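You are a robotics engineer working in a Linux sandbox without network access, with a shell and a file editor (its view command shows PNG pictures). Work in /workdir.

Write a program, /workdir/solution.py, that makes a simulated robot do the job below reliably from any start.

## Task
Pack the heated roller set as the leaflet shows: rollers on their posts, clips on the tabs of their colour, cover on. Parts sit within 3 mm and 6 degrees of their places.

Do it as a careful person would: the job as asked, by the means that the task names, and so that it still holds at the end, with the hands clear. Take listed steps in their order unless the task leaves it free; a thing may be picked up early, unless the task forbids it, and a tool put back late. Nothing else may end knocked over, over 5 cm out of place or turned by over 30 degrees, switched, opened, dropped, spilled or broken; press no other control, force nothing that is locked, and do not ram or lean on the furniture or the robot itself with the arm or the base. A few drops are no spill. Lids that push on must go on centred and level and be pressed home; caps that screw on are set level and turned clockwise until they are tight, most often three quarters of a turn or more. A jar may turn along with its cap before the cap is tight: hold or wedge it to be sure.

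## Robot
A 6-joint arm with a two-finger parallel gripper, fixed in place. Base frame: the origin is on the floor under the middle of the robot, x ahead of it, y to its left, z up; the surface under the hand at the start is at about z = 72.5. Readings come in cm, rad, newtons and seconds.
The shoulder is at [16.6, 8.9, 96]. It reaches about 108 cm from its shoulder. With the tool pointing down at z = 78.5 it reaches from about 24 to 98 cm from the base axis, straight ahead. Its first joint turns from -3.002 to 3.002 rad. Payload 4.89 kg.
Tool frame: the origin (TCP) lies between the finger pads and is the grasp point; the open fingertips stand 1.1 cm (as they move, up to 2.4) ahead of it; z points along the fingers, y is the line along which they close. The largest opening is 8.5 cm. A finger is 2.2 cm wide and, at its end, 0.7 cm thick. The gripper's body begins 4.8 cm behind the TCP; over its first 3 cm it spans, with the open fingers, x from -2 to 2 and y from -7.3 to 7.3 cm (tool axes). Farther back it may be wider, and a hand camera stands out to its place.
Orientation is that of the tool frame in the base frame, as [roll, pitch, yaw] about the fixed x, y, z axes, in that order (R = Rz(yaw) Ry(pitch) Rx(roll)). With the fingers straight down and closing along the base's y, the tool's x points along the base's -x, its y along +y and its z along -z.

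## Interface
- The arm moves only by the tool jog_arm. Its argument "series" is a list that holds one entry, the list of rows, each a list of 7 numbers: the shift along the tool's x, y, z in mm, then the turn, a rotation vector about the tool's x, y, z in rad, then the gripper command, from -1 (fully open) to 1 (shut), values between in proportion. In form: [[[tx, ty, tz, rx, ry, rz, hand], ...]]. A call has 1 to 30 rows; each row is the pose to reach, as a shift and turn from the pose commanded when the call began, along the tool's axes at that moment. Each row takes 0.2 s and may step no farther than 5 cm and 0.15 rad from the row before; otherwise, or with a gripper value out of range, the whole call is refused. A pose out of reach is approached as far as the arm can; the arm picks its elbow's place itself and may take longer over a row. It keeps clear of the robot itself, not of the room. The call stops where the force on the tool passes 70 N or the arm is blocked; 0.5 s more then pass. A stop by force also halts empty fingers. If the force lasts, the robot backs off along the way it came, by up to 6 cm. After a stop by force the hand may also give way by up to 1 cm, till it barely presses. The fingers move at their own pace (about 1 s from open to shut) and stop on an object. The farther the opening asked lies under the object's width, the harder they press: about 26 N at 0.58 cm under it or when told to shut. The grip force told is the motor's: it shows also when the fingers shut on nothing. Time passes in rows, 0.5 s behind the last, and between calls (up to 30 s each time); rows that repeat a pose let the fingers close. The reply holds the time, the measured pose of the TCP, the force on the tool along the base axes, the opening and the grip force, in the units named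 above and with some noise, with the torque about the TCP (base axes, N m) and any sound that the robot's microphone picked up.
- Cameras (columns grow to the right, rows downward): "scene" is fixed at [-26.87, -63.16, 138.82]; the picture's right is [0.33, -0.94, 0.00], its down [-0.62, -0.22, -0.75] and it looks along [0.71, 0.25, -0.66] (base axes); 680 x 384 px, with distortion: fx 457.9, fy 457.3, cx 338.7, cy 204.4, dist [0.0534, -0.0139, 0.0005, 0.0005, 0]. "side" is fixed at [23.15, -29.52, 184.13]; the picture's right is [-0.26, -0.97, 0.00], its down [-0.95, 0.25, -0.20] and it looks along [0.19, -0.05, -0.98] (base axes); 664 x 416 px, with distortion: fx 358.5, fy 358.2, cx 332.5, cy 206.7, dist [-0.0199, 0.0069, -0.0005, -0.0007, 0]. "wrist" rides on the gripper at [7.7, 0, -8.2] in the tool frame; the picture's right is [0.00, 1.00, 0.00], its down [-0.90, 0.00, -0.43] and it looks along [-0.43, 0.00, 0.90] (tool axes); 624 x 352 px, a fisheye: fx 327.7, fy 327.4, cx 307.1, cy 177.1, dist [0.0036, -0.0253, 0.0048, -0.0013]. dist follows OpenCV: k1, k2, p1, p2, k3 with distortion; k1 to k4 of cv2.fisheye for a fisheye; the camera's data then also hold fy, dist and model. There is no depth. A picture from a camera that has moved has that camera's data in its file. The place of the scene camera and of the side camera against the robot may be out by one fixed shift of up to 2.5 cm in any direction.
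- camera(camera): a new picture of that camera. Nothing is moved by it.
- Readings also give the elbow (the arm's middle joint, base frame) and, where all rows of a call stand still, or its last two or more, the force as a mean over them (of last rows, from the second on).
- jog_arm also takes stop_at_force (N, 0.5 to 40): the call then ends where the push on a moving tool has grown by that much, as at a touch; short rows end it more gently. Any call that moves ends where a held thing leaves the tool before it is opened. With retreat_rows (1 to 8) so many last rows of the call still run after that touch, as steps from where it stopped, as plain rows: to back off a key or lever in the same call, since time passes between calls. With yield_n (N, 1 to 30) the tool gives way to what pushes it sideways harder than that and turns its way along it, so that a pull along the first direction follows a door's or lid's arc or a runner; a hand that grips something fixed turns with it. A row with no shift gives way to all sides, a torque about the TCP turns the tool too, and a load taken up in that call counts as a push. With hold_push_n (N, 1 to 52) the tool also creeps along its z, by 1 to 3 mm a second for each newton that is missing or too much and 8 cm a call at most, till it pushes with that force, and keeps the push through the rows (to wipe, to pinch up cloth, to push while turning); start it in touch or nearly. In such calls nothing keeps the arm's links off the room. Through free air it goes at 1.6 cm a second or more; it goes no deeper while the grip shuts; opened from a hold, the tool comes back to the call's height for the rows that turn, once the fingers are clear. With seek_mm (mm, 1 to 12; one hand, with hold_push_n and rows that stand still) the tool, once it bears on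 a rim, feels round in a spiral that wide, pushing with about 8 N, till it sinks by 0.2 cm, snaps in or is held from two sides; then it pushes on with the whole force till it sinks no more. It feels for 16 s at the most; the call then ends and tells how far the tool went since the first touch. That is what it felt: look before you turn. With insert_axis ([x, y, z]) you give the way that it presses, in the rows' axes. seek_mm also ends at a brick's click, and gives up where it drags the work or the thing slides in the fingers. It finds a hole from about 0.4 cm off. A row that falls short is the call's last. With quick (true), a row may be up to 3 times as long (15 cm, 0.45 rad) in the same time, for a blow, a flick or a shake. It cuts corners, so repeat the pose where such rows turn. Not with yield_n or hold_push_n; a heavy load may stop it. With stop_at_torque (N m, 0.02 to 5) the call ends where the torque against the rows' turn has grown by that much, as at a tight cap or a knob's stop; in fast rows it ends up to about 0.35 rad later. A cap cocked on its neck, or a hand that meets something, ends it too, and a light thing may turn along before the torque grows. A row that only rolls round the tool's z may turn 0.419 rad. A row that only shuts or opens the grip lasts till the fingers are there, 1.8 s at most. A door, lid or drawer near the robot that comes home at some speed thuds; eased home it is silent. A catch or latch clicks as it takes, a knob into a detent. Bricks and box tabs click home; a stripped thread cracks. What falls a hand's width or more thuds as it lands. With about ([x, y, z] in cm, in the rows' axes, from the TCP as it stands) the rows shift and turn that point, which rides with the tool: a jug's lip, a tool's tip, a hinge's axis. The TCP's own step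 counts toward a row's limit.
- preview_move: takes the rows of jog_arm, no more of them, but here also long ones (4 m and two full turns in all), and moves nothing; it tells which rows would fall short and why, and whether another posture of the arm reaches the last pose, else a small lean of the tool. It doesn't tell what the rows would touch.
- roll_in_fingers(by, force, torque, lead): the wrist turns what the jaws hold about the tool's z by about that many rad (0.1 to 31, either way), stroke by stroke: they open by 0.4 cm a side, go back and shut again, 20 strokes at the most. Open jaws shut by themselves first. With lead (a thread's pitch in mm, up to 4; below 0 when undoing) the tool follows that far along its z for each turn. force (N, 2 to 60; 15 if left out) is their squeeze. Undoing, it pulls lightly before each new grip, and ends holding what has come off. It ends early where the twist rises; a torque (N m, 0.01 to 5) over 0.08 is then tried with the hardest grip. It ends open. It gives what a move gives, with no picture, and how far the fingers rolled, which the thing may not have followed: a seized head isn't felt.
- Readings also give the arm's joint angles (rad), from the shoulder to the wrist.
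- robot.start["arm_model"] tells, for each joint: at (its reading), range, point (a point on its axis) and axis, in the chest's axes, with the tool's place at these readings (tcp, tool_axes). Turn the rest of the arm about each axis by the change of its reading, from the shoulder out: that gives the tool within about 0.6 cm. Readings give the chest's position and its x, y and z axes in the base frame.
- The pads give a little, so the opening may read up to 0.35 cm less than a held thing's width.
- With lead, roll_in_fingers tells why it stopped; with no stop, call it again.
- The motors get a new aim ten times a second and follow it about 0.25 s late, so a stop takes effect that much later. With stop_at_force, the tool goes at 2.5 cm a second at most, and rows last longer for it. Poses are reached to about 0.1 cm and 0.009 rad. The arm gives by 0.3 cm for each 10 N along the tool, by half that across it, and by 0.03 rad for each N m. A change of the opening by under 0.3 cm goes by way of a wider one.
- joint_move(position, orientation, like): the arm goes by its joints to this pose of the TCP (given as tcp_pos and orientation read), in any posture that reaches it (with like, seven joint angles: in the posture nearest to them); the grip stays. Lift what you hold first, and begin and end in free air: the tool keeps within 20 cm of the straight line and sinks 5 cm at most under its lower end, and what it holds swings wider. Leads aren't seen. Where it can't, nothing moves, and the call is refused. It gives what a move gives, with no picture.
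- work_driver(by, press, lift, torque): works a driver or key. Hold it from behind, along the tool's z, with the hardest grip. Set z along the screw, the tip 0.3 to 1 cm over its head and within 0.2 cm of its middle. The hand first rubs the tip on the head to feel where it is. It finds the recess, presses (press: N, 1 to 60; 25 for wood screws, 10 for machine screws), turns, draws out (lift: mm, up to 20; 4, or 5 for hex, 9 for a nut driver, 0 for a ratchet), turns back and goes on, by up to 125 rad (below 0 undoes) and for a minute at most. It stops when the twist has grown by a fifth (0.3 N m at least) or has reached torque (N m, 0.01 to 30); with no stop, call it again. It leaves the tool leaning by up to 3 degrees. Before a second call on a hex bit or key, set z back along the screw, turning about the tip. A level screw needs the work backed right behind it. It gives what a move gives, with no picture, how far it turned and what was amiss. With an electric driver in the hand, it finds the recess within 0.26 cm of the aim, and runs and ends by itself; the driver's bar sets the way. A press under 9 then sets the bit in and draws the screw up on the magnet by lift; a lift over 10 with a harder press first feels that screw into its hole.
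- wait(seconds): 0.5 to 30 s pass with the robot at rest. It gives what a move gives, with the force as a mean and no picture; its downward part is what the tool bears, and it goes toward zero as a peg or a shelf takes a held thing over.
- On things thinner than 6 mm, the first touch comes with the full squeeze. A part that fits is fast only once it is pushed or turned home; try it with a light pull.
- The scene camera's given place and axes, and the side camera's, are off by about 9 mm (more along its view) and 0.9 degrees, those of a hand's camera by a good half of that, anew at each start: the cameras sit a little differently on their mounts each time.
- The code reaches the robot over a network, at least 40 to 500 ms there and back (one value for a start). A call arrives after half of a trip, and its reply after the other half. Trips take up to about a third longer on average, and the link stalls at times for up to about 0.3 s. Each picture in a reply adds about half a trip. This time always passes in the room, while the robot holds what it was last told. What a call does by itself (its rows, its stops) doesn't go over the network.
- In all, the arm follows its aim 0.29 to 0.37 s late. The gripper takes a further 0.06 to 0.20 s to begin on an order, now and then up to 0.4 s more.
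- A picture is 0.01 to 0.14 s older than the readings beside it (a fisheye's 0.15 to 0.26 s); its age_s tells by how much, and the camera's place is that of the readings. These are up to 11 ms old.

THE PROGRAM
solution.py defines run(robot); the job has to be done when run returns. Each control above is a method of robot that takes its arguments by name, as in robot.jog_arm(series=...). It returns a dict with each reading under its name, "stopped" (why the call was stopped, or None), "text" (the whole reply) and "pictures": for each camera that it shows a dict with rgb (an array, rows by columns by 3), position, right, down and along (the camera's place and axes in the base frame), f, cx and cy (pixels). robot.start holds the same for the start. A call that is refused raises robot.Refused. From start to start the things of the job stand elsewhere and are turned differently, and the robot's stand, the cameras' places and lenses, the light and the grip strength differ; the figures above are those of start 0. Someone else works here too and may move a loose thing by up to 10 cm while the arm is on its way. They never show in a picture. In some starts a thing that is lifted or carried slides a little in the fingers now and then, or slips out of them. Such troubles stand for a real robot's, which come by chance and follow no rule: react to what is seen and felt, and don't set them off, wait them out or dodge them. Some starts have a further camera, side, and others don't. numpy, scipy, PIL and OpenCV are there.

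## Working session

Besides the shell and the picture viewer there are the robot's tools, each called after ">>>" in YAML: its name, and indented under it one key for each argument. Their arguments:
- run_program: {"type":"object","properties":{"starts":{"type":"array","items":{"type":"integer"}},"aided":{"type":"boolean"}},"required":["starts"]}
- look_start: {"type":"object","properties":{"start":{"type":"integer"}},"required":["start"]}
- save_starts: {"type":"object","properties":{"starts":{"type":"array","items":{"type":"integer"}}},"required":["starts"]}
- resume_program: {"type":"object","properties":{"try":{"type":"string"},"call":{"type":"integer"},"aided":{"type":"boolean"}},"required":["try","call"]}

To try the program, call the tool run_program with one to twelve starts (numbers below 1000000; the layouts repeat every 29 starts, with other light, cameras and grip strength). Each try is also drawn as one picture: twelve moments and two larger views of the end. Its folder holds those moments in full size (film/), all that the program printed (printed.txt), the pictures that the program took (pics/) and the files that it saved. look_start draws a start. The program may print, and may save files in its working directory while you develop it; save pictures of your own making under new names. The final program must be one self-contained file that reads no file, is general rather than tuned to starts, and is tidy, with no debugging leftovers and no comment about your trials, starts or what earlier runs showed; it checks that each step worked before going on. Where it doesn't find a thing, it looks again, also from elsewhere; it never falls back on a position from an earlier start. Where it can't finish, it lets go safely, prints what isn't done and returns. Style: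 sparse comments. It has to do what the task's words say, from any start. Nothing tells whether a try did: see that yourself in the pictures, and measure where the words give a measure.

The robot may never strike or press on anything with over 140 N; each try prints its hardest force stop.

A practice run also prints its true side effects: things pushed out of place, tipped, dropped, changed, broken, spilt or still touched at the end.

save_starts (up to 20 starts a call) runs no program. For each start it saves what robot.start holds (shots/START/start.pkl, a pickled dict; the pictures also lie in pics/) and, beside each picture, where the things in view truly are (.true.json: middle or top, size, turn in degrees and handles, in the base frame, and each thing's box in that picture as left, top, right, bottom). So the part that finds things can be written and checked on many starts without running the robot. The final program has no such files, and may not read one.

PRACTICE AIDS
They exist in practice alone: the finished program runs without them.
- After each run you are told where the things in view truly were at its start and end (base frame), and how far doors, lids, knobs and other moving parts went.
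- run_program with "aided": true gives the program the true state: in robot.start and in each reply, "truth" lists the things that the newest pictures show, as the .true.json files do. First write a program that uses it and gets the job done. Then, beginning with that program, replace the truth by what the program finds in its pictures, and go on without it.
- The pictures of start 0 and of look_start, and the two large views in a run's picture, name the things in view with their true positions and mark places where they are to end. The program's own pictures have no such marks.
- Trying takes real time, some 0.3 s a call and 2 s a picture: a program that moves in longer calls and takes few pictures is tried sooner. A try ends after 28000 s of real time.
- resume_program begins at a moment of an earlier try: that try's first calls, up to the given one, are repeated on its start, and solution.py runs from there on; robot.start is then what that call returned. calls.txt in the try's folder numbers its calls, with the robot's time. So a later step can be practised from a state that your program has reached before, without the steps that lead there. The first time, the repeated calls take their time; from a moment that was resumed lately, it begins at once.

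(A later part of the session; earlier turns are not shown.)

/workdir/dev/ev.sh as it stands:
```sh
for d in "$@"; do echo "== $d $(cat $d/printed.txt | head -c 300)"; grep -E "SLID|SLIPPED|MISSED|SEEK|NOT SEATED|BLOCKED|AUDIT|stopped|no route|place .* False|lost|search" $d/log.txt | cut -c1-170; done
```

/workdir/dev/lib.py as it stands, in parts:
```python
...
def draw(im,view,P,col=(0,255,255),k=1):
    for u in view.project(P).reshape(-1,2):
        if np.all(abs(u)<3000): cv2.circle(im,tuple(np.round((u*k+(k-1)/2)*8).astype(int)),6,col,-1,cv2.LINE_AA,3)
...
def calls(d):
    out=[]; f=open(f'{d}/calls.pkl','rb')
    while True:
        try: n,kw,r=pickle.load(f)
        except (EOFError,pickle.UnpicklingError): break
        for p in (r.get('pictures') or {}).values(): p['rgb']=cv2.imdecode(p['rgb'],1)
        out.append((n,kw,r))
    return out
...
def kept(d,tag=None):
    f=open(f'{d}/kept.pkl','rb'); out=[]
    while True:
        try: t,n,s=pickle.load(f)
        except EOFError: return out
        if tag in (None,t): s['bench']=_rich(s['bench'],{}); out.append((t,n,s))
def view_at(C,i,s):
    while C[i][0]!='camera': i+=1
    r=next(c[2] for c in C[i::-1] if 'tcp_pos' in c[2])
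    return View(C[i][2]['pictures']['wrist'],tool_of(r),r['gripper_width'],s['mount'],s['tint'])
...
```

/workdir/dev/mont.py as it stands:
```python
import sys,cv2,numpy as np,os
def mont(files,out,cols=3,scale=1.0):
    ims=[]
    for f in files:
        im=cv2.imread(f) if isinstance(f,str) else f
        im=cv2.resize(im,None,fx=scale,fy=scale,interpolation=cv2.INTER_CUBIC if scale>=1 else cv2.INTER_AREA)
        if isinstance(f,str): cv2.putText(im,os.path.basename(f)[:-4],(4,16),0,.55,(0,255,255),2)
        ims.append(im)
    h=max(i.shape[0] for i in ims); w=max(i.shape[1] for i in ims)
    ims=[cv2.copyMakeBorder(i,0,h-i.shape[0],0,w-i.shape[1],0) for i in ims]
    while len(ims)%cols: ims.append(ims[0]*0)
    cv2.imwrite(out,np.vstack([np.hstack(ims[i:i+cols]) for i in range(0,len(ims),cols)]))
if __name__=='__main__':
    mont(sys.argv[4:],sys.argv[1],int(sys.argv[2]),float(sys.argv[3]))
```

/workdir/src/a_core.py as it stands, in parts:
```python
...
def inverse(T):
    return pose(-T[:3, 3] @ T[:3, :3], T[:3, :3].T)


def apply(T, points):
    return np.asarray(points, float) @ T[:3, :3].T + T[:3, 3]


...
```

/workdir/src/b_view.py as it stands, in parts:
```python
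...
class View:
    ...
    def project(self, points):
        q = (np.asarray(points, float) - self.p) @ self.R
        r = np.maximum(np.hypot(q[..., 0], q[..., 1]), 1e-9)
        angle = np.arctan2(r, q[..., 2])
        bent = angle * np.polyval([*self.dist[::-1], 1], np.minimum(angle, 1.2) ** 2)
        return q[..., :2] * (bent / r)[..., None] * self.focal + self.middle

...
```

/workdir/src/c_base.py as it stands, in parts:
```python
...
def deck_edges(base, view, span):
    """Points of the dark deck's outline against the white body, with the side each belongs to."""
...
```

>>> run_program:
  starts: [47,48,49,50,51,52,53,54,55,56,57,59]

```text
start 47: the program crashed; ended at 1696 s after 521 calls; force stops 0; side effects: hr large is still touched; picture: runs/012_start47/film.png
truly, at the start (base frame, cm): large roller middle [25.7, -58.0, 75.5], turned 126.0 degrees; large roller middle [19.0, -66.0, 75.5], turned 44.0 degrees; large roller middle [44.8, -55.2, 75.5], turned 179.0 degrees; large roller middle [51.4, -58.7, 75.5], turned -146.0 degrees; medium roller middle [65.0, -71.8, 75.5], turned -118.0 degrees; medium roller middle [64.8, -60.3, 75.5], turned 98.0 degrees; medium roller middle [29.5, -70.8, 75.5], turned 51.0 degrees; medium roller middle [36.0, -78.8, 75.5], turned 156.0 degrees; small roller middle [56.7, -64.2, 75.5], turned -28.0 degrees; small roller middle [71.5, -55.4, 75.5], turned -146.0 degrees; small roller middle [56.8, -87.2, 75.5], turned 97.0 degrees; small roller middle [51.3, -74.5, 75.5], turned 18.0 degrees; roller clip middle [91.8, 1.2, 74.2], turned -55.0 degrees; roller clip middle [81.8, -1.5, 74.2], turned -29.0 degrees; roller clip middle [63.3, -15.1, 74.2], turned 150.0 degrees; roller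 clip middle [67.9, -16.8, 74.2], turned 105.0 degrees
truly, at the end (base frame, cm): large roller middle [25.7, -58.0, 75.5], turned 126.0 degrees; large roller middle [19.0, -66.0, 75.5], turned 44.0 degrees; large roller middle [60.4, -51.4, 83.9], turned 134.0 degrees; large roller middle [40.1, -57.9, 75.5], turned -167.0 degrees; medium roller middle [65.0, -71.8, 75.5], turned -118.0 degrees; medium roller middle [64.8, -60.3, 75.5], turned 98.0 degrees; medium roller middle [29.5, -70.8, 75.5], turned 51.0 degrees; medium roller middle [36.0, -78.8, 75.5], turned 156.0 degrees; small roller middle [56.8, -64.9, 75.5], turned -27.0 degrees; small roller middle [71.5, -55.4, 75.5], turned -146.0 degrees; small roller middle [56.8, -87.2, 75.5], turned 97.0 degrees; small roller middle [51.3, -74.5, 75.5], turned 18.0 degrees; roller clip middle [37.1, -63.8, 74.2], turned 90.0 degrees; roller clip middle [34.2, -51.9, 74.2], turned -110.0 degrees; roller clip middle [45.9, -47.5, 73.4], turned 160.0 degrees; roller clip middle [22.1, -78.8, 73.4], turned 50.0 degrees
Traceback (most recent call last):
  File "solution.py", line 1645, in run
    _run(_R[0])
    ~~~~^^^^^^^
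  File "solution.py", line 1597, in run
    job.do()
    ~~~~~~^^
  File "solution.py", line 1578, in do
    self.pack(parts)
    ~~~~~~~~~^^^^^^^
  File "solution.py", line 1562, in pack
    self.place(thing, due=thing.T[2, 2] > np.cos(1 * DEG))
    ~~~~~~~~~~^^^^^^^^^^^^^^^^^^^^^^^^^^^^^^^^^^^^^^^^^^^^
  File "solution.py", line 1482, in place
    elif self.lower(option, hover):
         ~~~~~~~~~~^^^^^^^^^^^^^^^
  File "solution.py", line 1456, in lower
    arm.seek(10, 4)
    ~~~~~~~~^^^^^^^
  File "solution.py", line 1023, in seek
    self.jog([self.aim] * 3, hold_push_n=push, seek_mm=width, insert_axis=[float(x) for x in -self.aim[2, :3]])
    ~~~~~~~~^^^^^^^^^^^^^^^^^^^^^^^^^^^^^^^^^^^^^^^^^^^^^^^^^^^^^^^^^^^^^^^^^^^^^^^^^^^^^^^^^^^^^^^^^^^^^^^^^^^
  File "solution.py", line 996, in jog
    self.reading = self.robot.jog_arm(series=[rows], **options)
                   ~~~~~~~~~~~~~~~~~~^^^^^^^^^^^^^^^^^^^^^^^^^^
  File "solution.py", line 1619, in call
    if s.n > 520: raise RuntimeError('call cap')
                  ^^^^^^^^^^^^^^^^^^^^^^^^^^^^^^
RuntimeError: call cap

start 48: the program ran to its end; ended at 627 s after 267 calls; force stops 0; side effects: none; picture: runs/012_start48/film.png
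truly, at the start (base frame, cm): large roller middle [46.4, -41.1, 75.5], turned -36.0 degrees; large roller middle [36.1, -17.8, 75.5], turned -103.0 degrees; large roller middle [33.0, -35.5, 75.5], turned -61.0 degrees; large roller middle [65.3, -31.3, 75.5], turned 134.0 degrees; medium roller middle [52.0, 6.5, 75.5], turned -110.0 degrees; medium roller middle [40.3, -11.4, 75.5], turned -78.0 degrees; medium roller middle [45.4, -27.5, 75.5], turned -71.0 degrees; medium roller middle [52.2, -25.2, 75.5], turned 31.0 degrees; small roller middle [55.6, -59.8, 75.5], turned -143.0 degrees; small roller middle [62.2, 4.9, 75.5], turned -117.0 degrees; small roller middle [30.4, -43.8, 75.5], turned -107.0 degrees; small roller middle [39.2, -33.6, 75.5], turned 149.0 degrees; roller clip middle [67.3, 11.1, 74.2], turned 43.0 degrees; roller clip middle [87.0, 27.0, 74.2], turned -44.0 degrees; roller clip middle [52.1, -0.2, 74.2], turned 111.0 degrees; roller clip middle [92.8, 33.4, 74.2], turned -175.0 degrees
truly, at the end (base frame, cm): large roller middle [69.4, -14.3, 79.3], turned -11.0 degrees; large roller middle [73.4, -10.3, 79.3], turned -98.0 degrees; large roller middle [77.3, -6.3, 79.3], turned -46.0 degrees; large roller middle [65.4, -18.2, 79.3], turned -141.0 degrees; medium roller middle [65.2, -10.1, 79.3], turned -145.0 degrees; medium roller middle [73.2, -2.2, 79.3], turned -94.0 degrees; medium roller middle [61.3, -14.1, 79.3], turned -76.0 degrees; medium roller middle [69.2, -6.1, 79.3], turned 56.0 degrees; small roller middle [65.5, -2.3, 79.3], turned -85.0 degrees; small roller middle [69.3, 1.6, 79.3], turned -101.0 degrees; small roller middle [57.5, -10.3, 79.3], turned -32.0 degrees; small roller middle [61.5, -6.4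, 79.3], turned -171.0 degrees; roller clip middle [61.5, -20.2, 78.0], turned 45.0 degrees; roller clip middle [63.5, -22.3, 78.0], turned -135.0 degrees; roller clip middle [57.4, -16.2, 78.0], turned 45.0 degrees; roller clip middle [92.8, 33.4, 74.2], turned -175.0 degrees
Not done: a pink clip is not in its place.
Not done: the cover is not in its place.

start 49: the program ran to its end; ended at 510 s after 194 calls; force stops 0; side effects: none; picture: runs/012_start49/film.png
truly, at the start (base frame, cm): large roller middle [27.3, -73.1, 75.5], turned 178.0 degrees; large roller middle [34.1, -82.1, 75.5], turned -164.0 degrees; large roller middle [42.3, -96.7, 75.5], turned 4.0 degrees; large roller middle [34.9, -93.1, 75.5], turned 7.0 degrees; medium roller middle [47.7, -75.5, 75.5], turned -140.0 degrees; medium roller middle [32.9, -65.5, 75.5], turned 71.0 degrees; medium roller middle [40.0, -64.8, 75.5], turned 142.0 degrees; medium roller middle [8.8, -73.8, 75.5], turned -61.0 degrees; small roller middle [22.5, -91.1, 75.5], turned -31.0 degrees; small roller middle [46.5, -80.9, 75.5], turned -96.0 degrees; small roller middle [25.5, -63.6, 75.5], turned -163.0 degrees; small roller middle [19.6, -84.0, 75.5], turned 94.0 degrees; roller clip middle [50.4, -39.9, 74.2], turned 71.0 degrees; roller clip middle [65.6, -30.4, 74.2], turned 133.0 degrees; roller clip middle [42.6, -50.4, 74.2], turned 73.0 degrees; roller clip middle [79.2, -9.2, 74.2], turned 74.0 degrees
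truly, at the end (base frame, cm): large roller middle [58.8, -60.2, 79.3], turned -177.0 degrees; large roller middle [54.9, -64.2, 79.3], turned -71.0 degrees; large roller middle [30.3, -68.4, 74.3], turned 22.0 degrees; large roller middle [62.7, -56.3, 79.3], turned 82.0 degrees; medium roller middle [47.7, -75.5, 75.5], turned -140.0 degrees; medium roller middle [33.6, -65.5, 75.5], turned 71.0 degrees; medium roller middle [40.0, -64.8, 75.5], turned 142.0 degrees; medium roller middle [8.8, -73.8, 75.5], turned -61.0 degrees; small roller middle [22.5, -91.1, 75.5], turned -31.0 degrees; small roller middle [46.5, -80.9, 75.5], turned -96.0 degrees; small roller middle [25.5, -63.6, 75.5], turned -163.0 degrees; small roller middle [19.6, -84.0, 75.5], turned 94.0 degrees; roller clip middle [51.0, -66.2, 78.0], turned 45.0 degrees; roller clip middle [53.0, -68.3, 78.0], turned 45.0 degrees; roller clip middle [46.8, -62.2, 78.0], turned 45.0 degrees; roller clip middle [48.9, -64.2, 78.0], turned 45.0 degrees
Not done: a purple roller could not be put down.
Not done: a purple roller is not in its place.
Not done: a pink roller is not in its place.
Not done: a pink roller is not in its place.
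Not done: a pink roller is not in its place.
Not done: a pink roller is not in its place.
Not done: a teal roller is not in its place.
Not done: a teal roller is not in its place.
Not done: a teal roller is not in its place.
Not done: a teal roller is not in its place.
Not done: the cover is not in its place.

start 50: the program ran to its end; ended at 509 s after 230 calls; force stops 0; side effects: none; picture: runs/012_start50/film.png
truly, at the start (base frame, cm): large roller middle [41.9, -62.2, 75.5], turned -170.0 degrees; large roller middle [46.2, -76.9, 75.5], turned 71.0 degrees; large roller middle [25.0, -72.5, 75.5], turned -159.0 degrees; large roller middle [53.0, -69.2, 75.5], turned -26.0 degrees; medium roller middle [30.5, -58.4, 75.5], turned -132.0 degrees; medium roller middle [24.9, -45.5, 75.5], turned -74.0 degrees; medium roller middle [37.8, -54.6, 75.5], turned 170.0 degrees; medium roller middle [38.6, -69.4, 75.5], turned -59.0 degrees; small roller middle [24.7, -61.8, 75.5], turned 60.0 degrees; small roller middle [50.0, -28.1, 75.5], turned -36.0 degrees; small roller middle [28.5, -52.6, 75.5], turned -92.0 degrees; small roller middle [18.3, -74.8, 75.5], turned 89.0 degrees; roller clip middle [79.6, -11.2, 74.2], turned -175.0 degrees; roller clip middle [81.5, -5.9, 74.2], turned 102.0 degrees; roller clip middle [33.9, -34.2, 74.2], turned 138.0 degrees; roller clip middle [75.7, 2.3, 74.2], turned 162.0 degrees
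truly, at the end (base frame, cm): large roller middle [63.2, -41.7, 79.3], turned -165.0 degrees; large roller middle [55.2, -49.6, 79.3], turned 85.0 degrees; large roller middle [59.2, -45.7, 79.3], turned -131.0 degrees; large roller middle [51.3, -53.6, 79.3], turned 39.0 degrees; medium roller middle [55.1, -41.5, 79.3], turned -107.0 degrees; medium roller middle [51.1, -45.5, 79.3], turned -59.0 degrees; medium roller middle [59.1, -37.5, 79.3], turned -135.0 degrees; medium roller middle [47.1, -49.4, 79.3], turned -64.0 degrees; small roller middle [51.3, -37.6, 79.3], turned 95.0 degrees; small roller middle [55.2, -33.7, 79.3], turned -45.0 degrees; small roller middle [47.3, -41.6, 79.3], turned -78.0 degrees; small roller middle [43.4, -45.6, 79.3], turned 94.0 degrees; roller clip middle [47.4, -55.6, 78.0], turned -135.0 degrees; roller clip middle [49.5, -57.6, 78.0], turned 45.0 degrees; roller clip middle [43.3, -51.5, 78.0], turned 45.0 degrees; roller clip middle [45.3, -53.5, 78.0], turned 45.0 degrees

start 51: the program ran to its end; ended at 534 s after 221 calls; force stops 0; side effects: none; picture: runs/012_start51/film.png
truly, at the start (base frame, cm): large roller middle [29.3, -67.8, 75.5], turned 20.0 degrees; large roller middle [30.4, -47.3, 75.5], turned 151.0 degrees; large roller middle [35.2, -78.0, 75.5], turned 129.0 degrees; large roller middle [52.7, -62.5, 75.5], turned -48.0 degrees; medium roller middle [26.9, -80.1, 75.5], turned 110.0 degrees; medium roller middle [45.4, -59.3, 75.5], turned -123.0 degrees; medium roller middle [58.7, -71.2, 75.5], turned 119.0 degrees; medium roller middle [40.4, -37.4, 75.5], turned 8.0 degrees; small roller middle [56.1, -66.1, 75.5], turned 19.0 degrees; small roller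 middle [40.5, -64.0, 75.5], turned -103.0 degrees; small roller middle [48.3, -73.0, 75.5], turned -131.0 degrees; small roller middle [42.4, -89.2, 75.5], turned -158.0 degrees; roller clip middle [63.0, -22.5, 74.2], turned 115.0 degrees; roller clip middle [93.8, -5.8, 74.2], turned -178.0 degrees; roller clip middle [82.3, -4.9, 74.2], turned 164.0 degrees; roller clip middle [51.0, -32.3, 74.2], turned 111.0 degrees
truly, at the end (base frame, cm): large roller middle [58.3, -53.6, 79.3], turned 115.0 degrees; large roller middle [66.3, -45.6, 79.3], turned -173.0 degrees; large roller middle [62.2, -49.6, 79.3], turned 154.0 degrees; large roller middle [70.3, -41.6, 79.3], turned -43.0 degrees; medium roller middle [54.2, -49.4, 79.3], turned 115.0 degrees; medium roller middle [62.1, -41.5, 79.3], turned -98.0 degrees; medium roller middle [66.1, -37.6, 79.3], turned 134.0 degrees; medium roller middle [58.3, -45.4, 79.3], turned 3.0 degrees; small roller middle [58.3, -37.7, 79.3], turned 44.0 degrees; small roller middle [50.4, -45.6, 79.3], turned -158.0 degrees; small roller middle [54.4, -41.7, 79.3], turned -120.0 degrees; small roller middle [62.2, -33.7, 79.3], turned -143.0 degrees; roller clip middle [56.4, -57.6, 78.0], turned 45.0 degrees; roller clip middle [54.4, -55.6, 78.0], turned 45.0 degrees; roller clip middle [50.4, -51.5, 78.0], turned 45.0 degrees; roller clip middle [52.4, -53.5, 78.0], turned 45.0 degrees

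start 52: the program ran to its end; ended at 556 s after 261 calls; force stops 0; side effects: none; picture: runs/012_start52/film.png
truly, at the start (base frame, cm): large roller middle [14.1, -64.9, 75.5], turned 156.0 degrees; large roller middle [58.1, -64.9, 75.5], turned 29.0 degrees; large roller middle [24.9, -58.0, 75.5], turned -54.0 degrees; large roller middle [36.0, -40.3, 75.5], turned 36.0 degrees; medium roller middle [30.3, -64.0, 75.5], turned -145.0 degrees; medium roller middle [33.8, -51.1, 75.5], turned 15.0 degrees; medium roller middle [20.2, -67.6, 75.5], turned 30.0 degrees; medium roller middle [30.3, -37.6, 75.5], turned 28.0 degrees; small roller middle [43.3, -67.2, 75.5], turned -16.0 degrees; small roller middle [18.9, -51.7, 75.5], turned -90.0 degrees; small roller middle [41.5, -58.6, 75.5], turned -83.0 degrees; small roller middle [42.8, -88.5, 75.5], turned 133.0 degrees; roller clip middle [63.4, -8.6, 74.2], turned 157.0 degrees; roller clip middle [70.0, -1.7, 74.2], turned 5.0 degrees; roller clip middle [60.2, -23.9, 74.2], turned 89.0 degrees; roller clip middle [38.8, -35.5, 74.2], turned -159.0 degrees
truly, at the end (base frame, cm): large roller middle [63.1, -41.7, 79.3], turned -158.0 degrees; large roller middle [55.3, -49.5, 79.3], turned 34.0 degrees; large roller middle [59.2, -45.6, 79.3], turned -29.0 degrees; large roller middle [51.4, -53.5, 79.3], turned 101.0 degrees; medium roller middle [55.1, -41.5, 79.3], turned -130.0 degrees; medium roller middle [59.0, -37.6, 79.3], turned -11.0 degrees; medium roller middle [51.1, -45.4, 79.3], turned 54.0 degrees; medium roller middle [47.2, -49.4, 79.3], turned 53.0 degrees; small roller middle [47.3, -41.6, 79.3], turned -1.0 degrees; small roller middle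 [43.4, -45.6, 79.3], turned -54.0 degrees; small roller middle [51.2, -37.6, 79.3], turned -108.0 degrees; small roller middle [55.2, -33.7, 79.3], turned 138.0 degrees; roller clip middle [47.4, -55.5, 78.0], turned 45.0 degrees; roller clip middle [49.5, -57.6, 78.0], turned -135.0 degrees; roller clip middle [45.3, -53.6, 78.0], turned 45.0 degrees; roller clip middle [43.4, -51.5, 78.0], turned -135.0 degrees
Not done: the cover could not be put down.
Not done: the cover is not in its place.

start 53: the program ran to its end; ended at 519 s after 234 calls; force stops 0; side effects: none; picture: runs/012_start53/film.png
truly, at the start (base frame, cm): large roller middle [15.0, -62.0, 75.5], turned 156.0 degrees; large roller middle [64.9, -51.1, 75.5], turned -75.0 degrees; large roller middle [32.6, -47.7, 75.5], turned 86.0 degrees; large roller middle [16.5, -53.0, 75.5], turned 177.0 degrees; medium roller middle [57.5, -20.6, 75.5], turned 133.0 degrees; medium roller middle [38.9, -53.2, 75.5], turned 31.0 degrees; medium roller middle [59.8, -61.0, 75.5], turned 74.0 degrees; medium roller middle [25.9, -49.9, 75.5], turned -14.0 degrees; small roller middle [32.6, -61.2, 75.5], turned 73.0 degrees; small roller middle [45.6, -60.5, 75.5], turned 130.0 degrees; small roller middle [18.1, -66.2, 75.5], turned -126.0 degrees; small roller middle [33.6, -73.2, 75.5], turned -142.0 degrees; roller clip middle [37.5, -37.6, 74.2], turned 57.0 degrees; roller clip middle [87.7, -2.5, 74.2], turned -3.0 degrees; roller clip middle [40.9, -28.3, 74.2], turned 79.0 degrees; roller clip middle [49.0, -17.2, 74.2], turned -71.0 degrees
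truly, at the end (base frame, cm): large roller middle [62.7, -42.1, 79.3], turned -147.0 degrees; large roller middle [66.6, -38.1, 79.3], turned -49.0 degrees; large roller middle [58.7, -46.1, 79.3], turned 101.0 degrees; large roller middle [54.8, -50.1, 79.3], turned -87.0 degrees; medium roller middle [62.6, -34.0, 79.3], turned 119.0 degrees; medium roller middle [58.6, -38.0, 79.3], turned 36.0 degrees; medium roller middle [54.6, -42.0, 79.3], turned 69.0 degrees; medium roller middle [50.8, -45.9, 79.3], turned 30.0 degrees; small roller middle [46.9, -42.2, 79.3], turned 107.0 degrees; small roller middle [50.8, -38.2, 79.3], turned 125.0 degrees; small roller middle [58.7, -30.2, 79.3], turned -79.0 degrees; small roller middle [54.7, -34.2, 79.3], turned -112.0 degrees; roller clip middle [52.8, -54.1, 78.0], turned 45.0 degrees; roller clip middle [50.9, -52.2, 78.0], turned -135.0 degrees; roller clip middle [48.9, -50.1, 78.0], turned 45.0 degrees; roller clip middle [46.7, -47.9, 78.0], turned -135.0 degrees

start 54: the program ran to its end; ended at 574 s after 245 calls; force stops 0; side effects: none; picture: runs/012_start54/film.png
truly, at the start (base frame, cm): large roller middle [55.5, -69.6, 75.5], turned -143.0 degrees; large roller middle [41.5, -74.8, 75.5], turned -66.0 degrees; large roller middle [34.9, -90.5, 75.5], turned -31.0 degrees; large roller middle [49.0, -79.4, 75.5], turned -27.0 degrees; medium roller middle [21.0, -70.8, 75.5], turned -23.0 degrees; medium roller middle [38.7, -67.0, 75.5], turned -65.0 degrees; medium roller middle [37.9, -79.6, 75.5], turned 17.0 degrees; medium roller middle [12.7, -73.7, 75.5], turned 13.0 degrees; small roller middle [14.0, -82.4, 75.5], turned 67.0 degrees; small roller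 middle [61.0, -65.6, 75.5], turned -176.0 degrees; small roller middle [26.6, -60.0, 75.5], turned 146.0 degrees; small roller middle [31.1, -80.8, 75.5], turned -152.0 degrees; roller clip middle [52.6, -27.4, 74.2], turned -174.0 degrees; roller clip middle [60.2, -26.2, 74.2], turned 52.0 degrees; roller clip middle [34.8, -58.0, 74.2], turned -90.0 degrees; roller clip middle [83.4, -10.9, 74.2], turned -157.0 degrees
truly, at the end (base frame, cm): large roller middle [51.2, -60.6, 79.3], turned -119.0 degrees; large roller middle [55.2, -56.6, 79.3], turned -72.0 degrees; large roller middle [63.1, -48.7, 79.3], turned 45.0 degrees; large roller middle [59.1, -52.7, 79.3], turned -2.0 degrees; medium roller middle [51.1, -52.6, 79.3], turned -8.0 degrees; medium roller middle [59.0, -44.6, 79.3], turned -147.0 degrees; medium roller middle [47.1, -56.5, 79.3], turned 52.0 degrees; medium roller middle [55.1, -48.5, 79.3], turned 47.0 degrees; small roller middle [47.2, -48.7, 79.3], turned 107.0 degrees; small roller middle [55.2, -40.8, 79.3], turned 174.0 degrees; small roller middle [51.2, -44.7, 79.3], turned 161.0 degrees; small roller middle [43.3, -52.7, 79.3], turned -107.0 degrees; roller clip middle [47.4, -62.6, 78.0], turned -135.0 degrees; roller clip middle [49.4, -64.6, 78.0], turned 45.0 degrees; roller clip middle [43.2, -58.5, 78.0], turned -135.0 degrees; roller clip middle [45.4, -60.6, 78.0], turned -135.0 degrees

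start 55: the program ran to its end; ended at 538 s after 228 calls; force stops 0; side effects: none; picture: runs/012_start55/film.png
truly, at the start (base frame, cm): large roller middle [18.3, -51.3, 75.5], turned 148.0 degrees; large roller middle [24.6, -54.9, 75.5], turned -30.0 degrees; large roller middle [11.4, -57.6, 75.5], turned 74.0 degrees; large roller middle [37.1, -72.7, 75.5], turned 110.0 degrees; medium roller middle [34.8, -29.4, 75.5], turned 116.0 degrees; medium roller middle [4.4, -61.1, 75.5], turned 156.0 degrees; medium roller middle [22.4, -82.8, 75.5], turned -21.0 degrees; medium roller middle [23.2, -47.5, 75.5], turned -147.0 degrees; small roller middle [34.7, -61.7, 75.5], turned 100.0 degrees; small roller middle [33.6, -68.4, 75.5], turned 165.0 degrees; small roller middle [6.3, -76.2, 75.5], turned -90.0 degrees; small roller middle [29.8, -58.8, 75.5], turned 98.0 degrees; roller clip middle [60.9, -47.5, 74.2], turned 60.0 degrees; roller clip middle [49.6, -12.7, 74.2], turned 61.0 degrees; roller clip middle [25.5, -36.8, 74.2], turned 159.0 degrees; roller clip middle [51.5, -26.9, 74.2], turned -51.0 degrees
truly, at the end (base frame, cm): large roller middle [56.1, -41.7, 79.3], turned 142.0 degrees; large roller middle [48.1, -49.6, 79.3], turned 25.0 degrees; large roller middle [52.1, -45.6, 79.3], turned 89.0 degrees; large roller middle [44.1, -53.5, 79.3], turned -175.0 degrees; medium roller middle [52.0, -37.6, 79.3], turned 110.0 degrees; medium roller middle [48.0, -41.6, 79.3], turned -169.0 degrees; medium roller middle [40.1, -49.4, 79.3], turned 24.0 degrees; medium roller middle [44.1, -45.5, 79.3], turned -132.0 degrees; small roller middle [48.1, -33.8, 79.3], turned 75.0 degrees; small roller middle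 [40.2, -41.6, 79.3], turned -170.0 degrees; small roller middle [36.2, -45.6, 79.3], turned -26.0 degrees; small roller middle [44.1, -37.7, 79.3], turned 133.0 degrees; roller clip middle [40.4, -55.6, 78.0], turned 45.0 degrees; roller clip middle [42.4, -57.6, 78.0], turned 45.0 degrees; roller clip middle [38.3, -53.6, 78.0], turned -135.0 degrees; roller clip middle [36.3, -51.5, 78.0], turned -135.0 degrees

start 56: the program ran to its end; ended at 486 s after 219 calls; force stops 0; side effects: none; picture: runs/012_start56/film.png
truly, at the start (base frame, cm): large roller middle [38.2, -80.9, 75.5], turned -45.0 degrees; large roller middle [14.8, -82.9, 75.5], turned 75.0 degrees; large roller middle [24.3, -57.4, 75.5], turned -78.0 degrees; large roller middle [17.0, -62.6, 75.5], turned -33.0 degrees; medium roller middle [31.8, -73.4, 75.5], turned 178.0 degrees; medium roller middle [17.0, -77.3, 75.5], turned -52.0 degrees; medium roller middle [40.0, -65.5, 75.5], turned 78.0 degrees; medium roller middle [30.0, -63.0, 75.5], turned 157.0 degrees; small roller middle [46.4, -92.8, 75.5], turned 3.0 degrees; small roller middle [39.5, -40.9, 75.5], turned -150.0 degrees; small roller middle [29.4, -49.5, 75.5], turned 77.0 degrees; small roller middle [58.7, -65.9, 75.5], turned -116.0 degrees; roller clip middle [52.9, -29.0, 74.2], turned -159.0 degrees; roller clip middle [58.3, -31.5, 74.2], turned -157.0 degrees; roller clip middle [41.4, -36.3, 74.2], turned -58.0 degrees; roller clip middle [62.5, -23.6, 74.2], turned 88.0 degrees
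truly, at the end (base frame, cm): large roller middle [51.2, -60.7, 79.3], turned 40.0 degrees; large roller middle [63.1, -48.7, 79.3], turned -180.0 degrees; large roller middle [59.1, -52.7, 79.3], turned -33.0 degrees; large roller middle [55.2, -56.7, 79.3], turned -19.0 degrees; medium roller middle [51.1, -52.6, 79.3], turned -167.0 degrees; medium roller middle [47.1, -56.5, 79.3], turned 4.0 degrees; medium roller middle [59.0, -44.6, 79.3], turned 53.0 degrees; medium roller middle [55.0, -48.5, 79.3], turned -178.0 degrees; small roller middle [55.1, -40.8, 79.3], turned -22.0 degrees; small roller middle [47.2, -48.7, 79.3], turned -155.0 degrees; small roller middle [43.4, -52.7, 79.3], turned 103.0 degrees; small roller middle [51.2, -44.8, 79.3], turned -112.0 degrees; roller clip middle [47.3, -62.7, 78.0], turned -135.0 degrees; roller clip middle [49.4, -64.8, 78.0], turned -135.0 degrees; roller clip middle [43.2, -58.6, 78.0], turned -135.0 degrees; roller clip middle [45.4, -60.7, 78.0], turned 45.0 degrees

start 57: the program ran to its end; ended at 475 s after 219 calls; force stops 0; side effects: none; picture: runs/012_start57/film.png
truly, at the start (base frame, cm): large roller middle [2.7, -74.3, 75.5], turned -24.0 degrees; large roller middle [25.3, -59.1, 75.5], turned -98.0 degrees; large roller middle [15.4, -65.5, 75.5], turned -146.0 degrees; large roller middle [59.9, -58.6, 75.5], turned 79.0 degrees; medium roller middle [30.7, -35.9, 75.5], turned -98.0 degrees; medium roller middle [38.8, -74.0, 75.5], turned -27.0 degrees; medium roller middle [22.1, -48.6, 75.5], turned 148.0 degrees; medium roller middle [26.8, -44.7, 75.5], turned 30.0 degrees; small roller middle [8.1, -78.4, 75.5], turned -122.0 degrees; small roller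 middle [9.1, -59.9, 75.5], turned -132.0 degrees; small roller middle [51.8, -64.7, 75.5], turned -172.0 degrees; small roller middle [41.9, -88.9, 75.5], turned 88.0 degrees; roller clip middle [66.0, -12.6, 74.2], turned 143.0 degrees; roller clip middle [60.6, -17.4, 74.2], turned 30.0 degrees; roller clip middle [32.8, -45.3, 74.2], turned 15.0 degrees; roller clip middle [46.6, -28.7, 74.2], turned -125.0 degrees
truly, at the end (base frame, cm): large roller middle [48.1, -56.7, 79.3], turned 21.0 degrees; large roller middle [56.2, -48.7, 79.3], turned -103.0 degrees; large roller middle [52.0, -52.7, 79.3], turned -111.0 degrees; large roller middle [44.1, -60.6, 79.3], turned 134.0 degrees; medium roller middle [40.1, -56.4, 79.3], turned 177.0 degrees; medium roller middle [44.1, -52.6, 79.3], turned -21.0 degrees; medium roller middle [48.0, -48.7, 79.3], turned -167.0 degrees; medium roller middle [52.0, -44.5, 79.3], turned 45.0 degrees; small roller middle [36.2, -52.7, 79.3], turned -96.0 degrees; small roller middle [40.3, -48.7, 79.3], turned -97.0 degrees; small roller middle [44.2, -44.7, 79.3], turned -157.0 degrees; small roller middle [48.2, -40.8, 79.3], turned 83.0 degrees; roller clip middle [42.3, -64.8, 78.0], turned 45.0 degrees; roller clip middle [40.2, -62.7, 78.0], turned 45.0 degrees; roller clip middle [36.3, -58.6, 78.0], turned 46.0 degrees; roller clip middle [38.3, -60.7, 78.0], turned -135.0 degrees

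start 59: the program ran to its end; ended at 481 s after 217 calls; force stops 0; side effects: none; picture: runs/012_start59/film.png
truly, at the start (base frame, cm): large roller middle [35.7, -40.9, 75.5], turned 68.0 degrees; large roller middle [29.1, -87.1, 75.5], turned 58.0 degrees; large roller middle [27.0, -56.0, 75.5], turned -59.0 degrees; large roller middle [62.2, -55.5, 75.5], turned -32.0 degrees; medium roller middle [49.0, -70.4, 75.5], turned -79.0 degrees; medium roller middle [35.7, -67.5, 75.5], turned -35.0 degrees; medium roller middle [9.1, -68.4, 75.5], turned 150.0 degrees; medium roller middle [11.0, -79.2, 75.5], turned -81.0 degrees; small roller middle [29.4, -76.6, 75.5], turned 38.0 degrees; small roller middle [14.8, -84.2, 75.5], turned 30.0 degrees; small roller middle [27.0, -64.4, 75.5], turned 39.0 degrees; small roller middle [10.3, -60.5, 75.5], turned -112.0 degrees; roller clip middle [67.9, -12.3, 74.2], turned -1.0 degrees; roller clip middle [74.7, -2.2, 74.2], turned 124.0 degrees; roller clip middle [63.5, -17.1, 74.2], turned 43.0 degrees; roller clip middle [43.6, -30.8, 74.2], turned -15.0 degrees
truly, at the end (base frame, cm): large roller middle [47.7, -57.0, 79.3], turned 133.0 degrees; large roller middle [59.6, -45.1, 79.3], turned 102.0 degrees; large roller middle [55.6, -49.1, 79.3], turned -2.0 degrees; large roller middle [51.7, -53.1, 79.3], turned 3.0 degrees; medium roller middle [51.5, -45.0, 79.3], turned -64.0 degrees; medium roller middle [47.5, -49.0, 79.3], turned -30.0 degrees; medium roller middle [55.6, -41.1, 79.3], turned -165.0 degrees; medium roller middle [43.6, -52.9, 79.3], turned -36.0 degrees; small roller middle [43.7, -45.1, 79.3], turned 64.0 degrees; small roller middle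 [51.6, -37.3, 79.3], turned 75.0 degrees; small roller middle [47.8, -41.2, 79.3], turned 64.0 degrees; small roller middle [39.7, -49.2, 79.3], turned -37.0 degrees; roller clip middle [43.8, -59.1, 78.0], turned 45.0 degrees; roller clip middle [45.9, -61.2, 78.0], turned 45.0 degrees; roller clip middle [41.9, -57.1, 78.0], turned 44.0 degrees; roller clip middle [39.8, -55.2, 78.0], turned 45.0 degrees
```

```bash
cd /workdir; sh dev/ev.sh runs/012_start{50,51,53,54,55,56,57,59} | grep -v -E "stopped|^$"; echo; head -24 runs/012_start47/log.txt | grep -v "found a .* roller" | cut -c1-150; grep -n -E "place|lower|base|sits" runs/012_start47/log.txt | head -12 | cut -c1-150
```

```text
== runs/012_start50 
108  257  500 SLID
217  481  907 search ['the cover'] [ 63.22 -24.73  72.56]
== runs/012_start51 
 66  172  334 SLID
== runs/012_start53 
 20   45  101 lost a pink roller [ 57.45 -20.58  72.53] 0.47
 78  196  377 place a teal clip False 3.9 [ 19.38 -77.35  77.3 ] [ 0. -0. -1.]
119  289  540 SLID
201  452  851 SLID
== runs/012_start54 
 96  235  459 SLID
157  374  711 search ['a pink roller'] [ 53.37 -50.7   72.56]
169  407  758 place a pink roller False 1.0 [ 23.42 -70.46  78.12] [-0.7   0.25 -0.67]
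234  551 1023 lost the cover [ 86.74 -33.71  72.56] 0.0
== runs/012_start55 
 20   50  110 lost a purple roller [ 11.41 -57.62  72.6 ] 0.78
 25   71  139 MISSED [0.   0.04 0.05]
 27   73  145 lost a teal clip [ 46.47 -21.97  72.6 ] 0.0
== runs/012_start56 
== runs/012_start57 
 20   45   94 lost a pink roller [ 26.79 -44.65  72.57] 0.41
== runs/012_start59 

 13   21   38 settle False [ 6.69  0.37 -7.66] [ 61.17 -42.79  73.01] -135.1 0.49 True
 20   47   89 settle True [ 6.59  0.25 -7.27] [ 61.12 -42.83  72.61] -134.91 0.47 True
48: 24   67  133 place a teal clip True 1.6 [ 50.43 -47.44  79.94] [-0.  0. -1.]
50: 26   72  149 base [ 0.57 -0.05] -0.0 0.5 False
51: 27   76  156 lower 0.39 [ 0.13 -0.04] True [-0.3, 0.2, 0.1] 1.81
52: 30   78  166 sits a teal clip False True 1.0 [-0.13  0.17] -1.2
53: 32   82  175 sits a teal clip False True 1.0 [-0.15  0.14] -0.9
61: 36   93  194 place a teal clip True 2.4 [ 50.43 -47.44  79.78] [-0.  0. -1.]
63: 38   96  205 base [ 0.43 -0.04] 0.04 0.49 False
64: 39  100  211 lower 0.52 [-0.07 -0.08] True [0.6, 0.1, 1.0] 1.8
65: 42  103  220 sits a teal clip False True 1.0 [-0.08  0.12] 4.7
66: 44  106  229 sits a teal clip False True 1.0 [-0.13  0.12] 0.5
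74: 48  121  249 place a purple clip True 2.2 [ 58.58 -55.56  79.83] [ 0. -0. -1.]
76: 50  126  264 base [ 0.44 -0.02] 0.1 0.35 False
```

View /workdir/runs/012_start47/film.png

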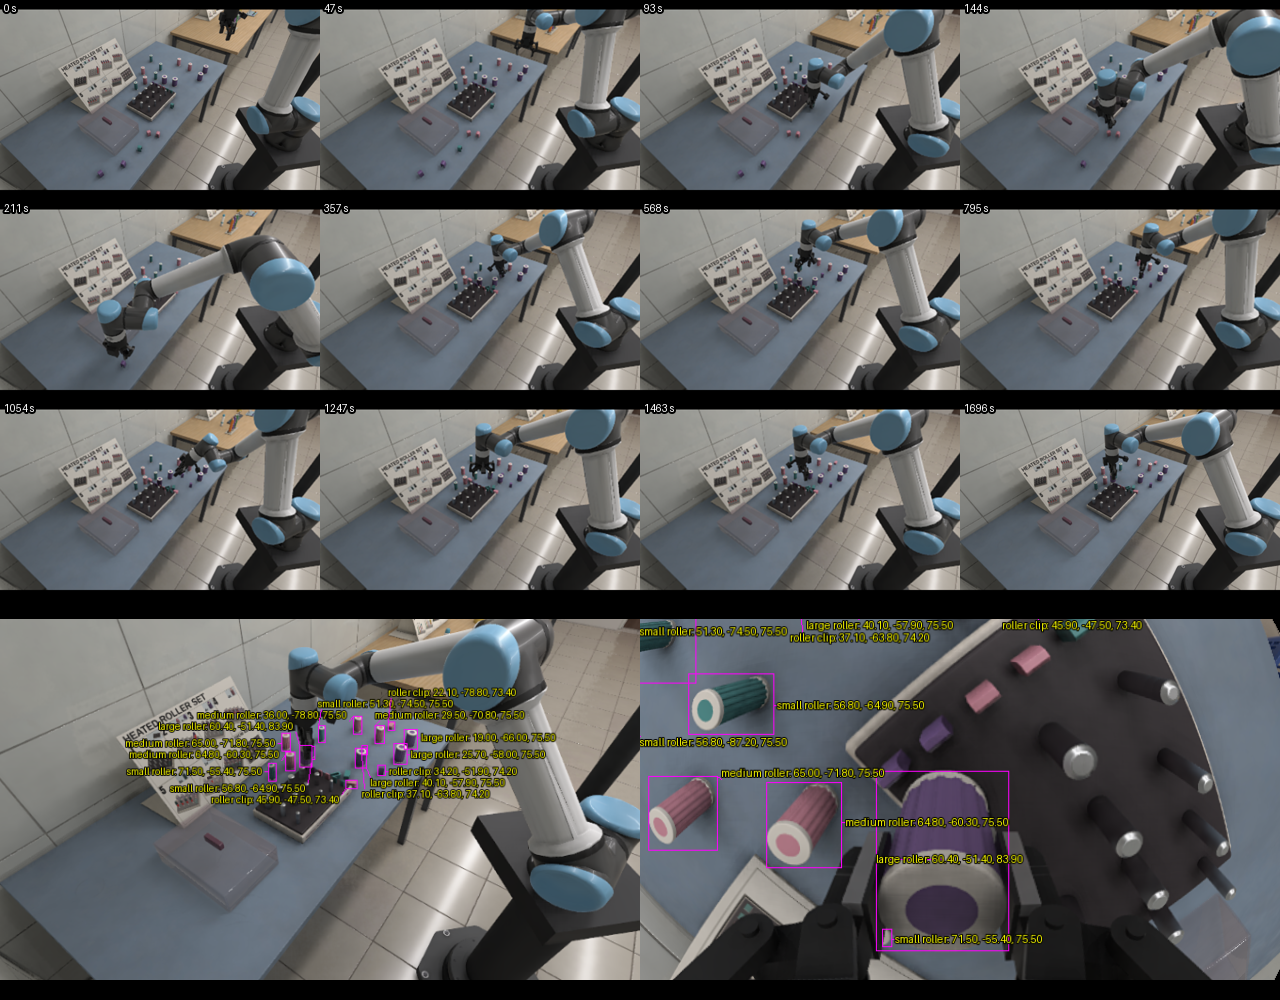

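```bash
cd /workdir; grep -h "settle True" runs/01[12]_*/log.txt | awk '{print $(NF-1)}' | tr '\n' ' '; cd dev; cat > t22.py <<'E'
from lib import *
d=sys.argv[1]
C=calls(d); K=kept(d); _,n,s=[k for k in K if k[0]=='survey'][0]
base=s['bench'].base; V=[view_at(C,i,s) for i in range(n+1) if C[i][0]=='camera']
ims=[]
for v in V:
    pts,nor,off,sh=deck_edges(base,v,0.9)
    r=(apply(inverse(base),pts)*nor).sum(1)-off
    print(apply(inverse(base),v.p),sh,[(ax,sd,int((nor[:,ax]==sd).sum()),np.percentile(r[nor[:,ax]==sd],(20,50,80)).round(2).tolist()) for ax in (0,1) for sd in (1,-1) if (nor[:,ax]==sd).sum()])
    if sh>100:
        k=3; im=cv2.resize(v.rgb[...,::-1],None,fx=k,fy=k,interpolation=cv2.INTER_CUBIC); draw(im,v,pts[::2],(0,0,255),k)
        c=(v.project(base[:3,3])*k).astype(int); im=cv2.copyMakeBorder(im,500,500,500,500,0)
        ims.append(im[c[1]+500-330:c[1]+500+330,c[0]+500-400:c[0]+500+400])
cv2.imwrite('/workdir/view/a.png',np.hstack(ims[:2]))
E
python t22.py ../runs/012_start47
```

```text
0.76 0.8 0.85 0.82 0.79 0.75 0.82 0.82 0.76 0.75 0.73 0.75 0.82 0.8 0.76 0.77 0.47 0.82 0.81 0.83 0.83 0.76 0.77 0.84 0.86 0.81 0.82 0.72 0.72 0.84 0.82 0.8 0.82 0.81 0.81 0.78 0.81 0.81 0.81 [-3.88 -7.38 42.63] 174 [(0, -1, 11, [-0.33, -0.17, 0.03]), (1, 1, 39, [-0.04, -0.02, 0.0]), (1, -1, 57, [0.02, 0.03, 0.05])]
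[-14.12  -2.11  42.78] 150 [(1, 1, 55, [0.01, 0.02, 0.03]), (1, -1, 1, [-0.01, -0.01, -0.01])]
[-40.05  -2.24  42.84] 0 []
[ 0.75  4.36 42.92] 182 [(0, -1, 12, [0.11, 0.33, 0.5]), (1, 1, 57, [-0.03, -0.02, -0.0]), (1, -1, 18, [0.0, 0.02, 0.03])]
[13.17 -2.96 42.75] 154 [(1, 1, 54, [0.01, 0.04, 0.06]), (1, -1, 54, [-0.06, -0.06, -0.05])]
[39.32 -3.01 42.95] 0 []
[27.26 -7.24 25.04] 0 []
[ 33.24 -25.32  24.99] 103 [(1, 1, 17, [-0.08, -0.04, 0.11]), (1, -1, 25, [0.02, 0.03, 0.04])]
[ 46.22 -10.96  24.95] 36 [(1, -1, 20, [-0.03, -0.01, 0.0])]
```

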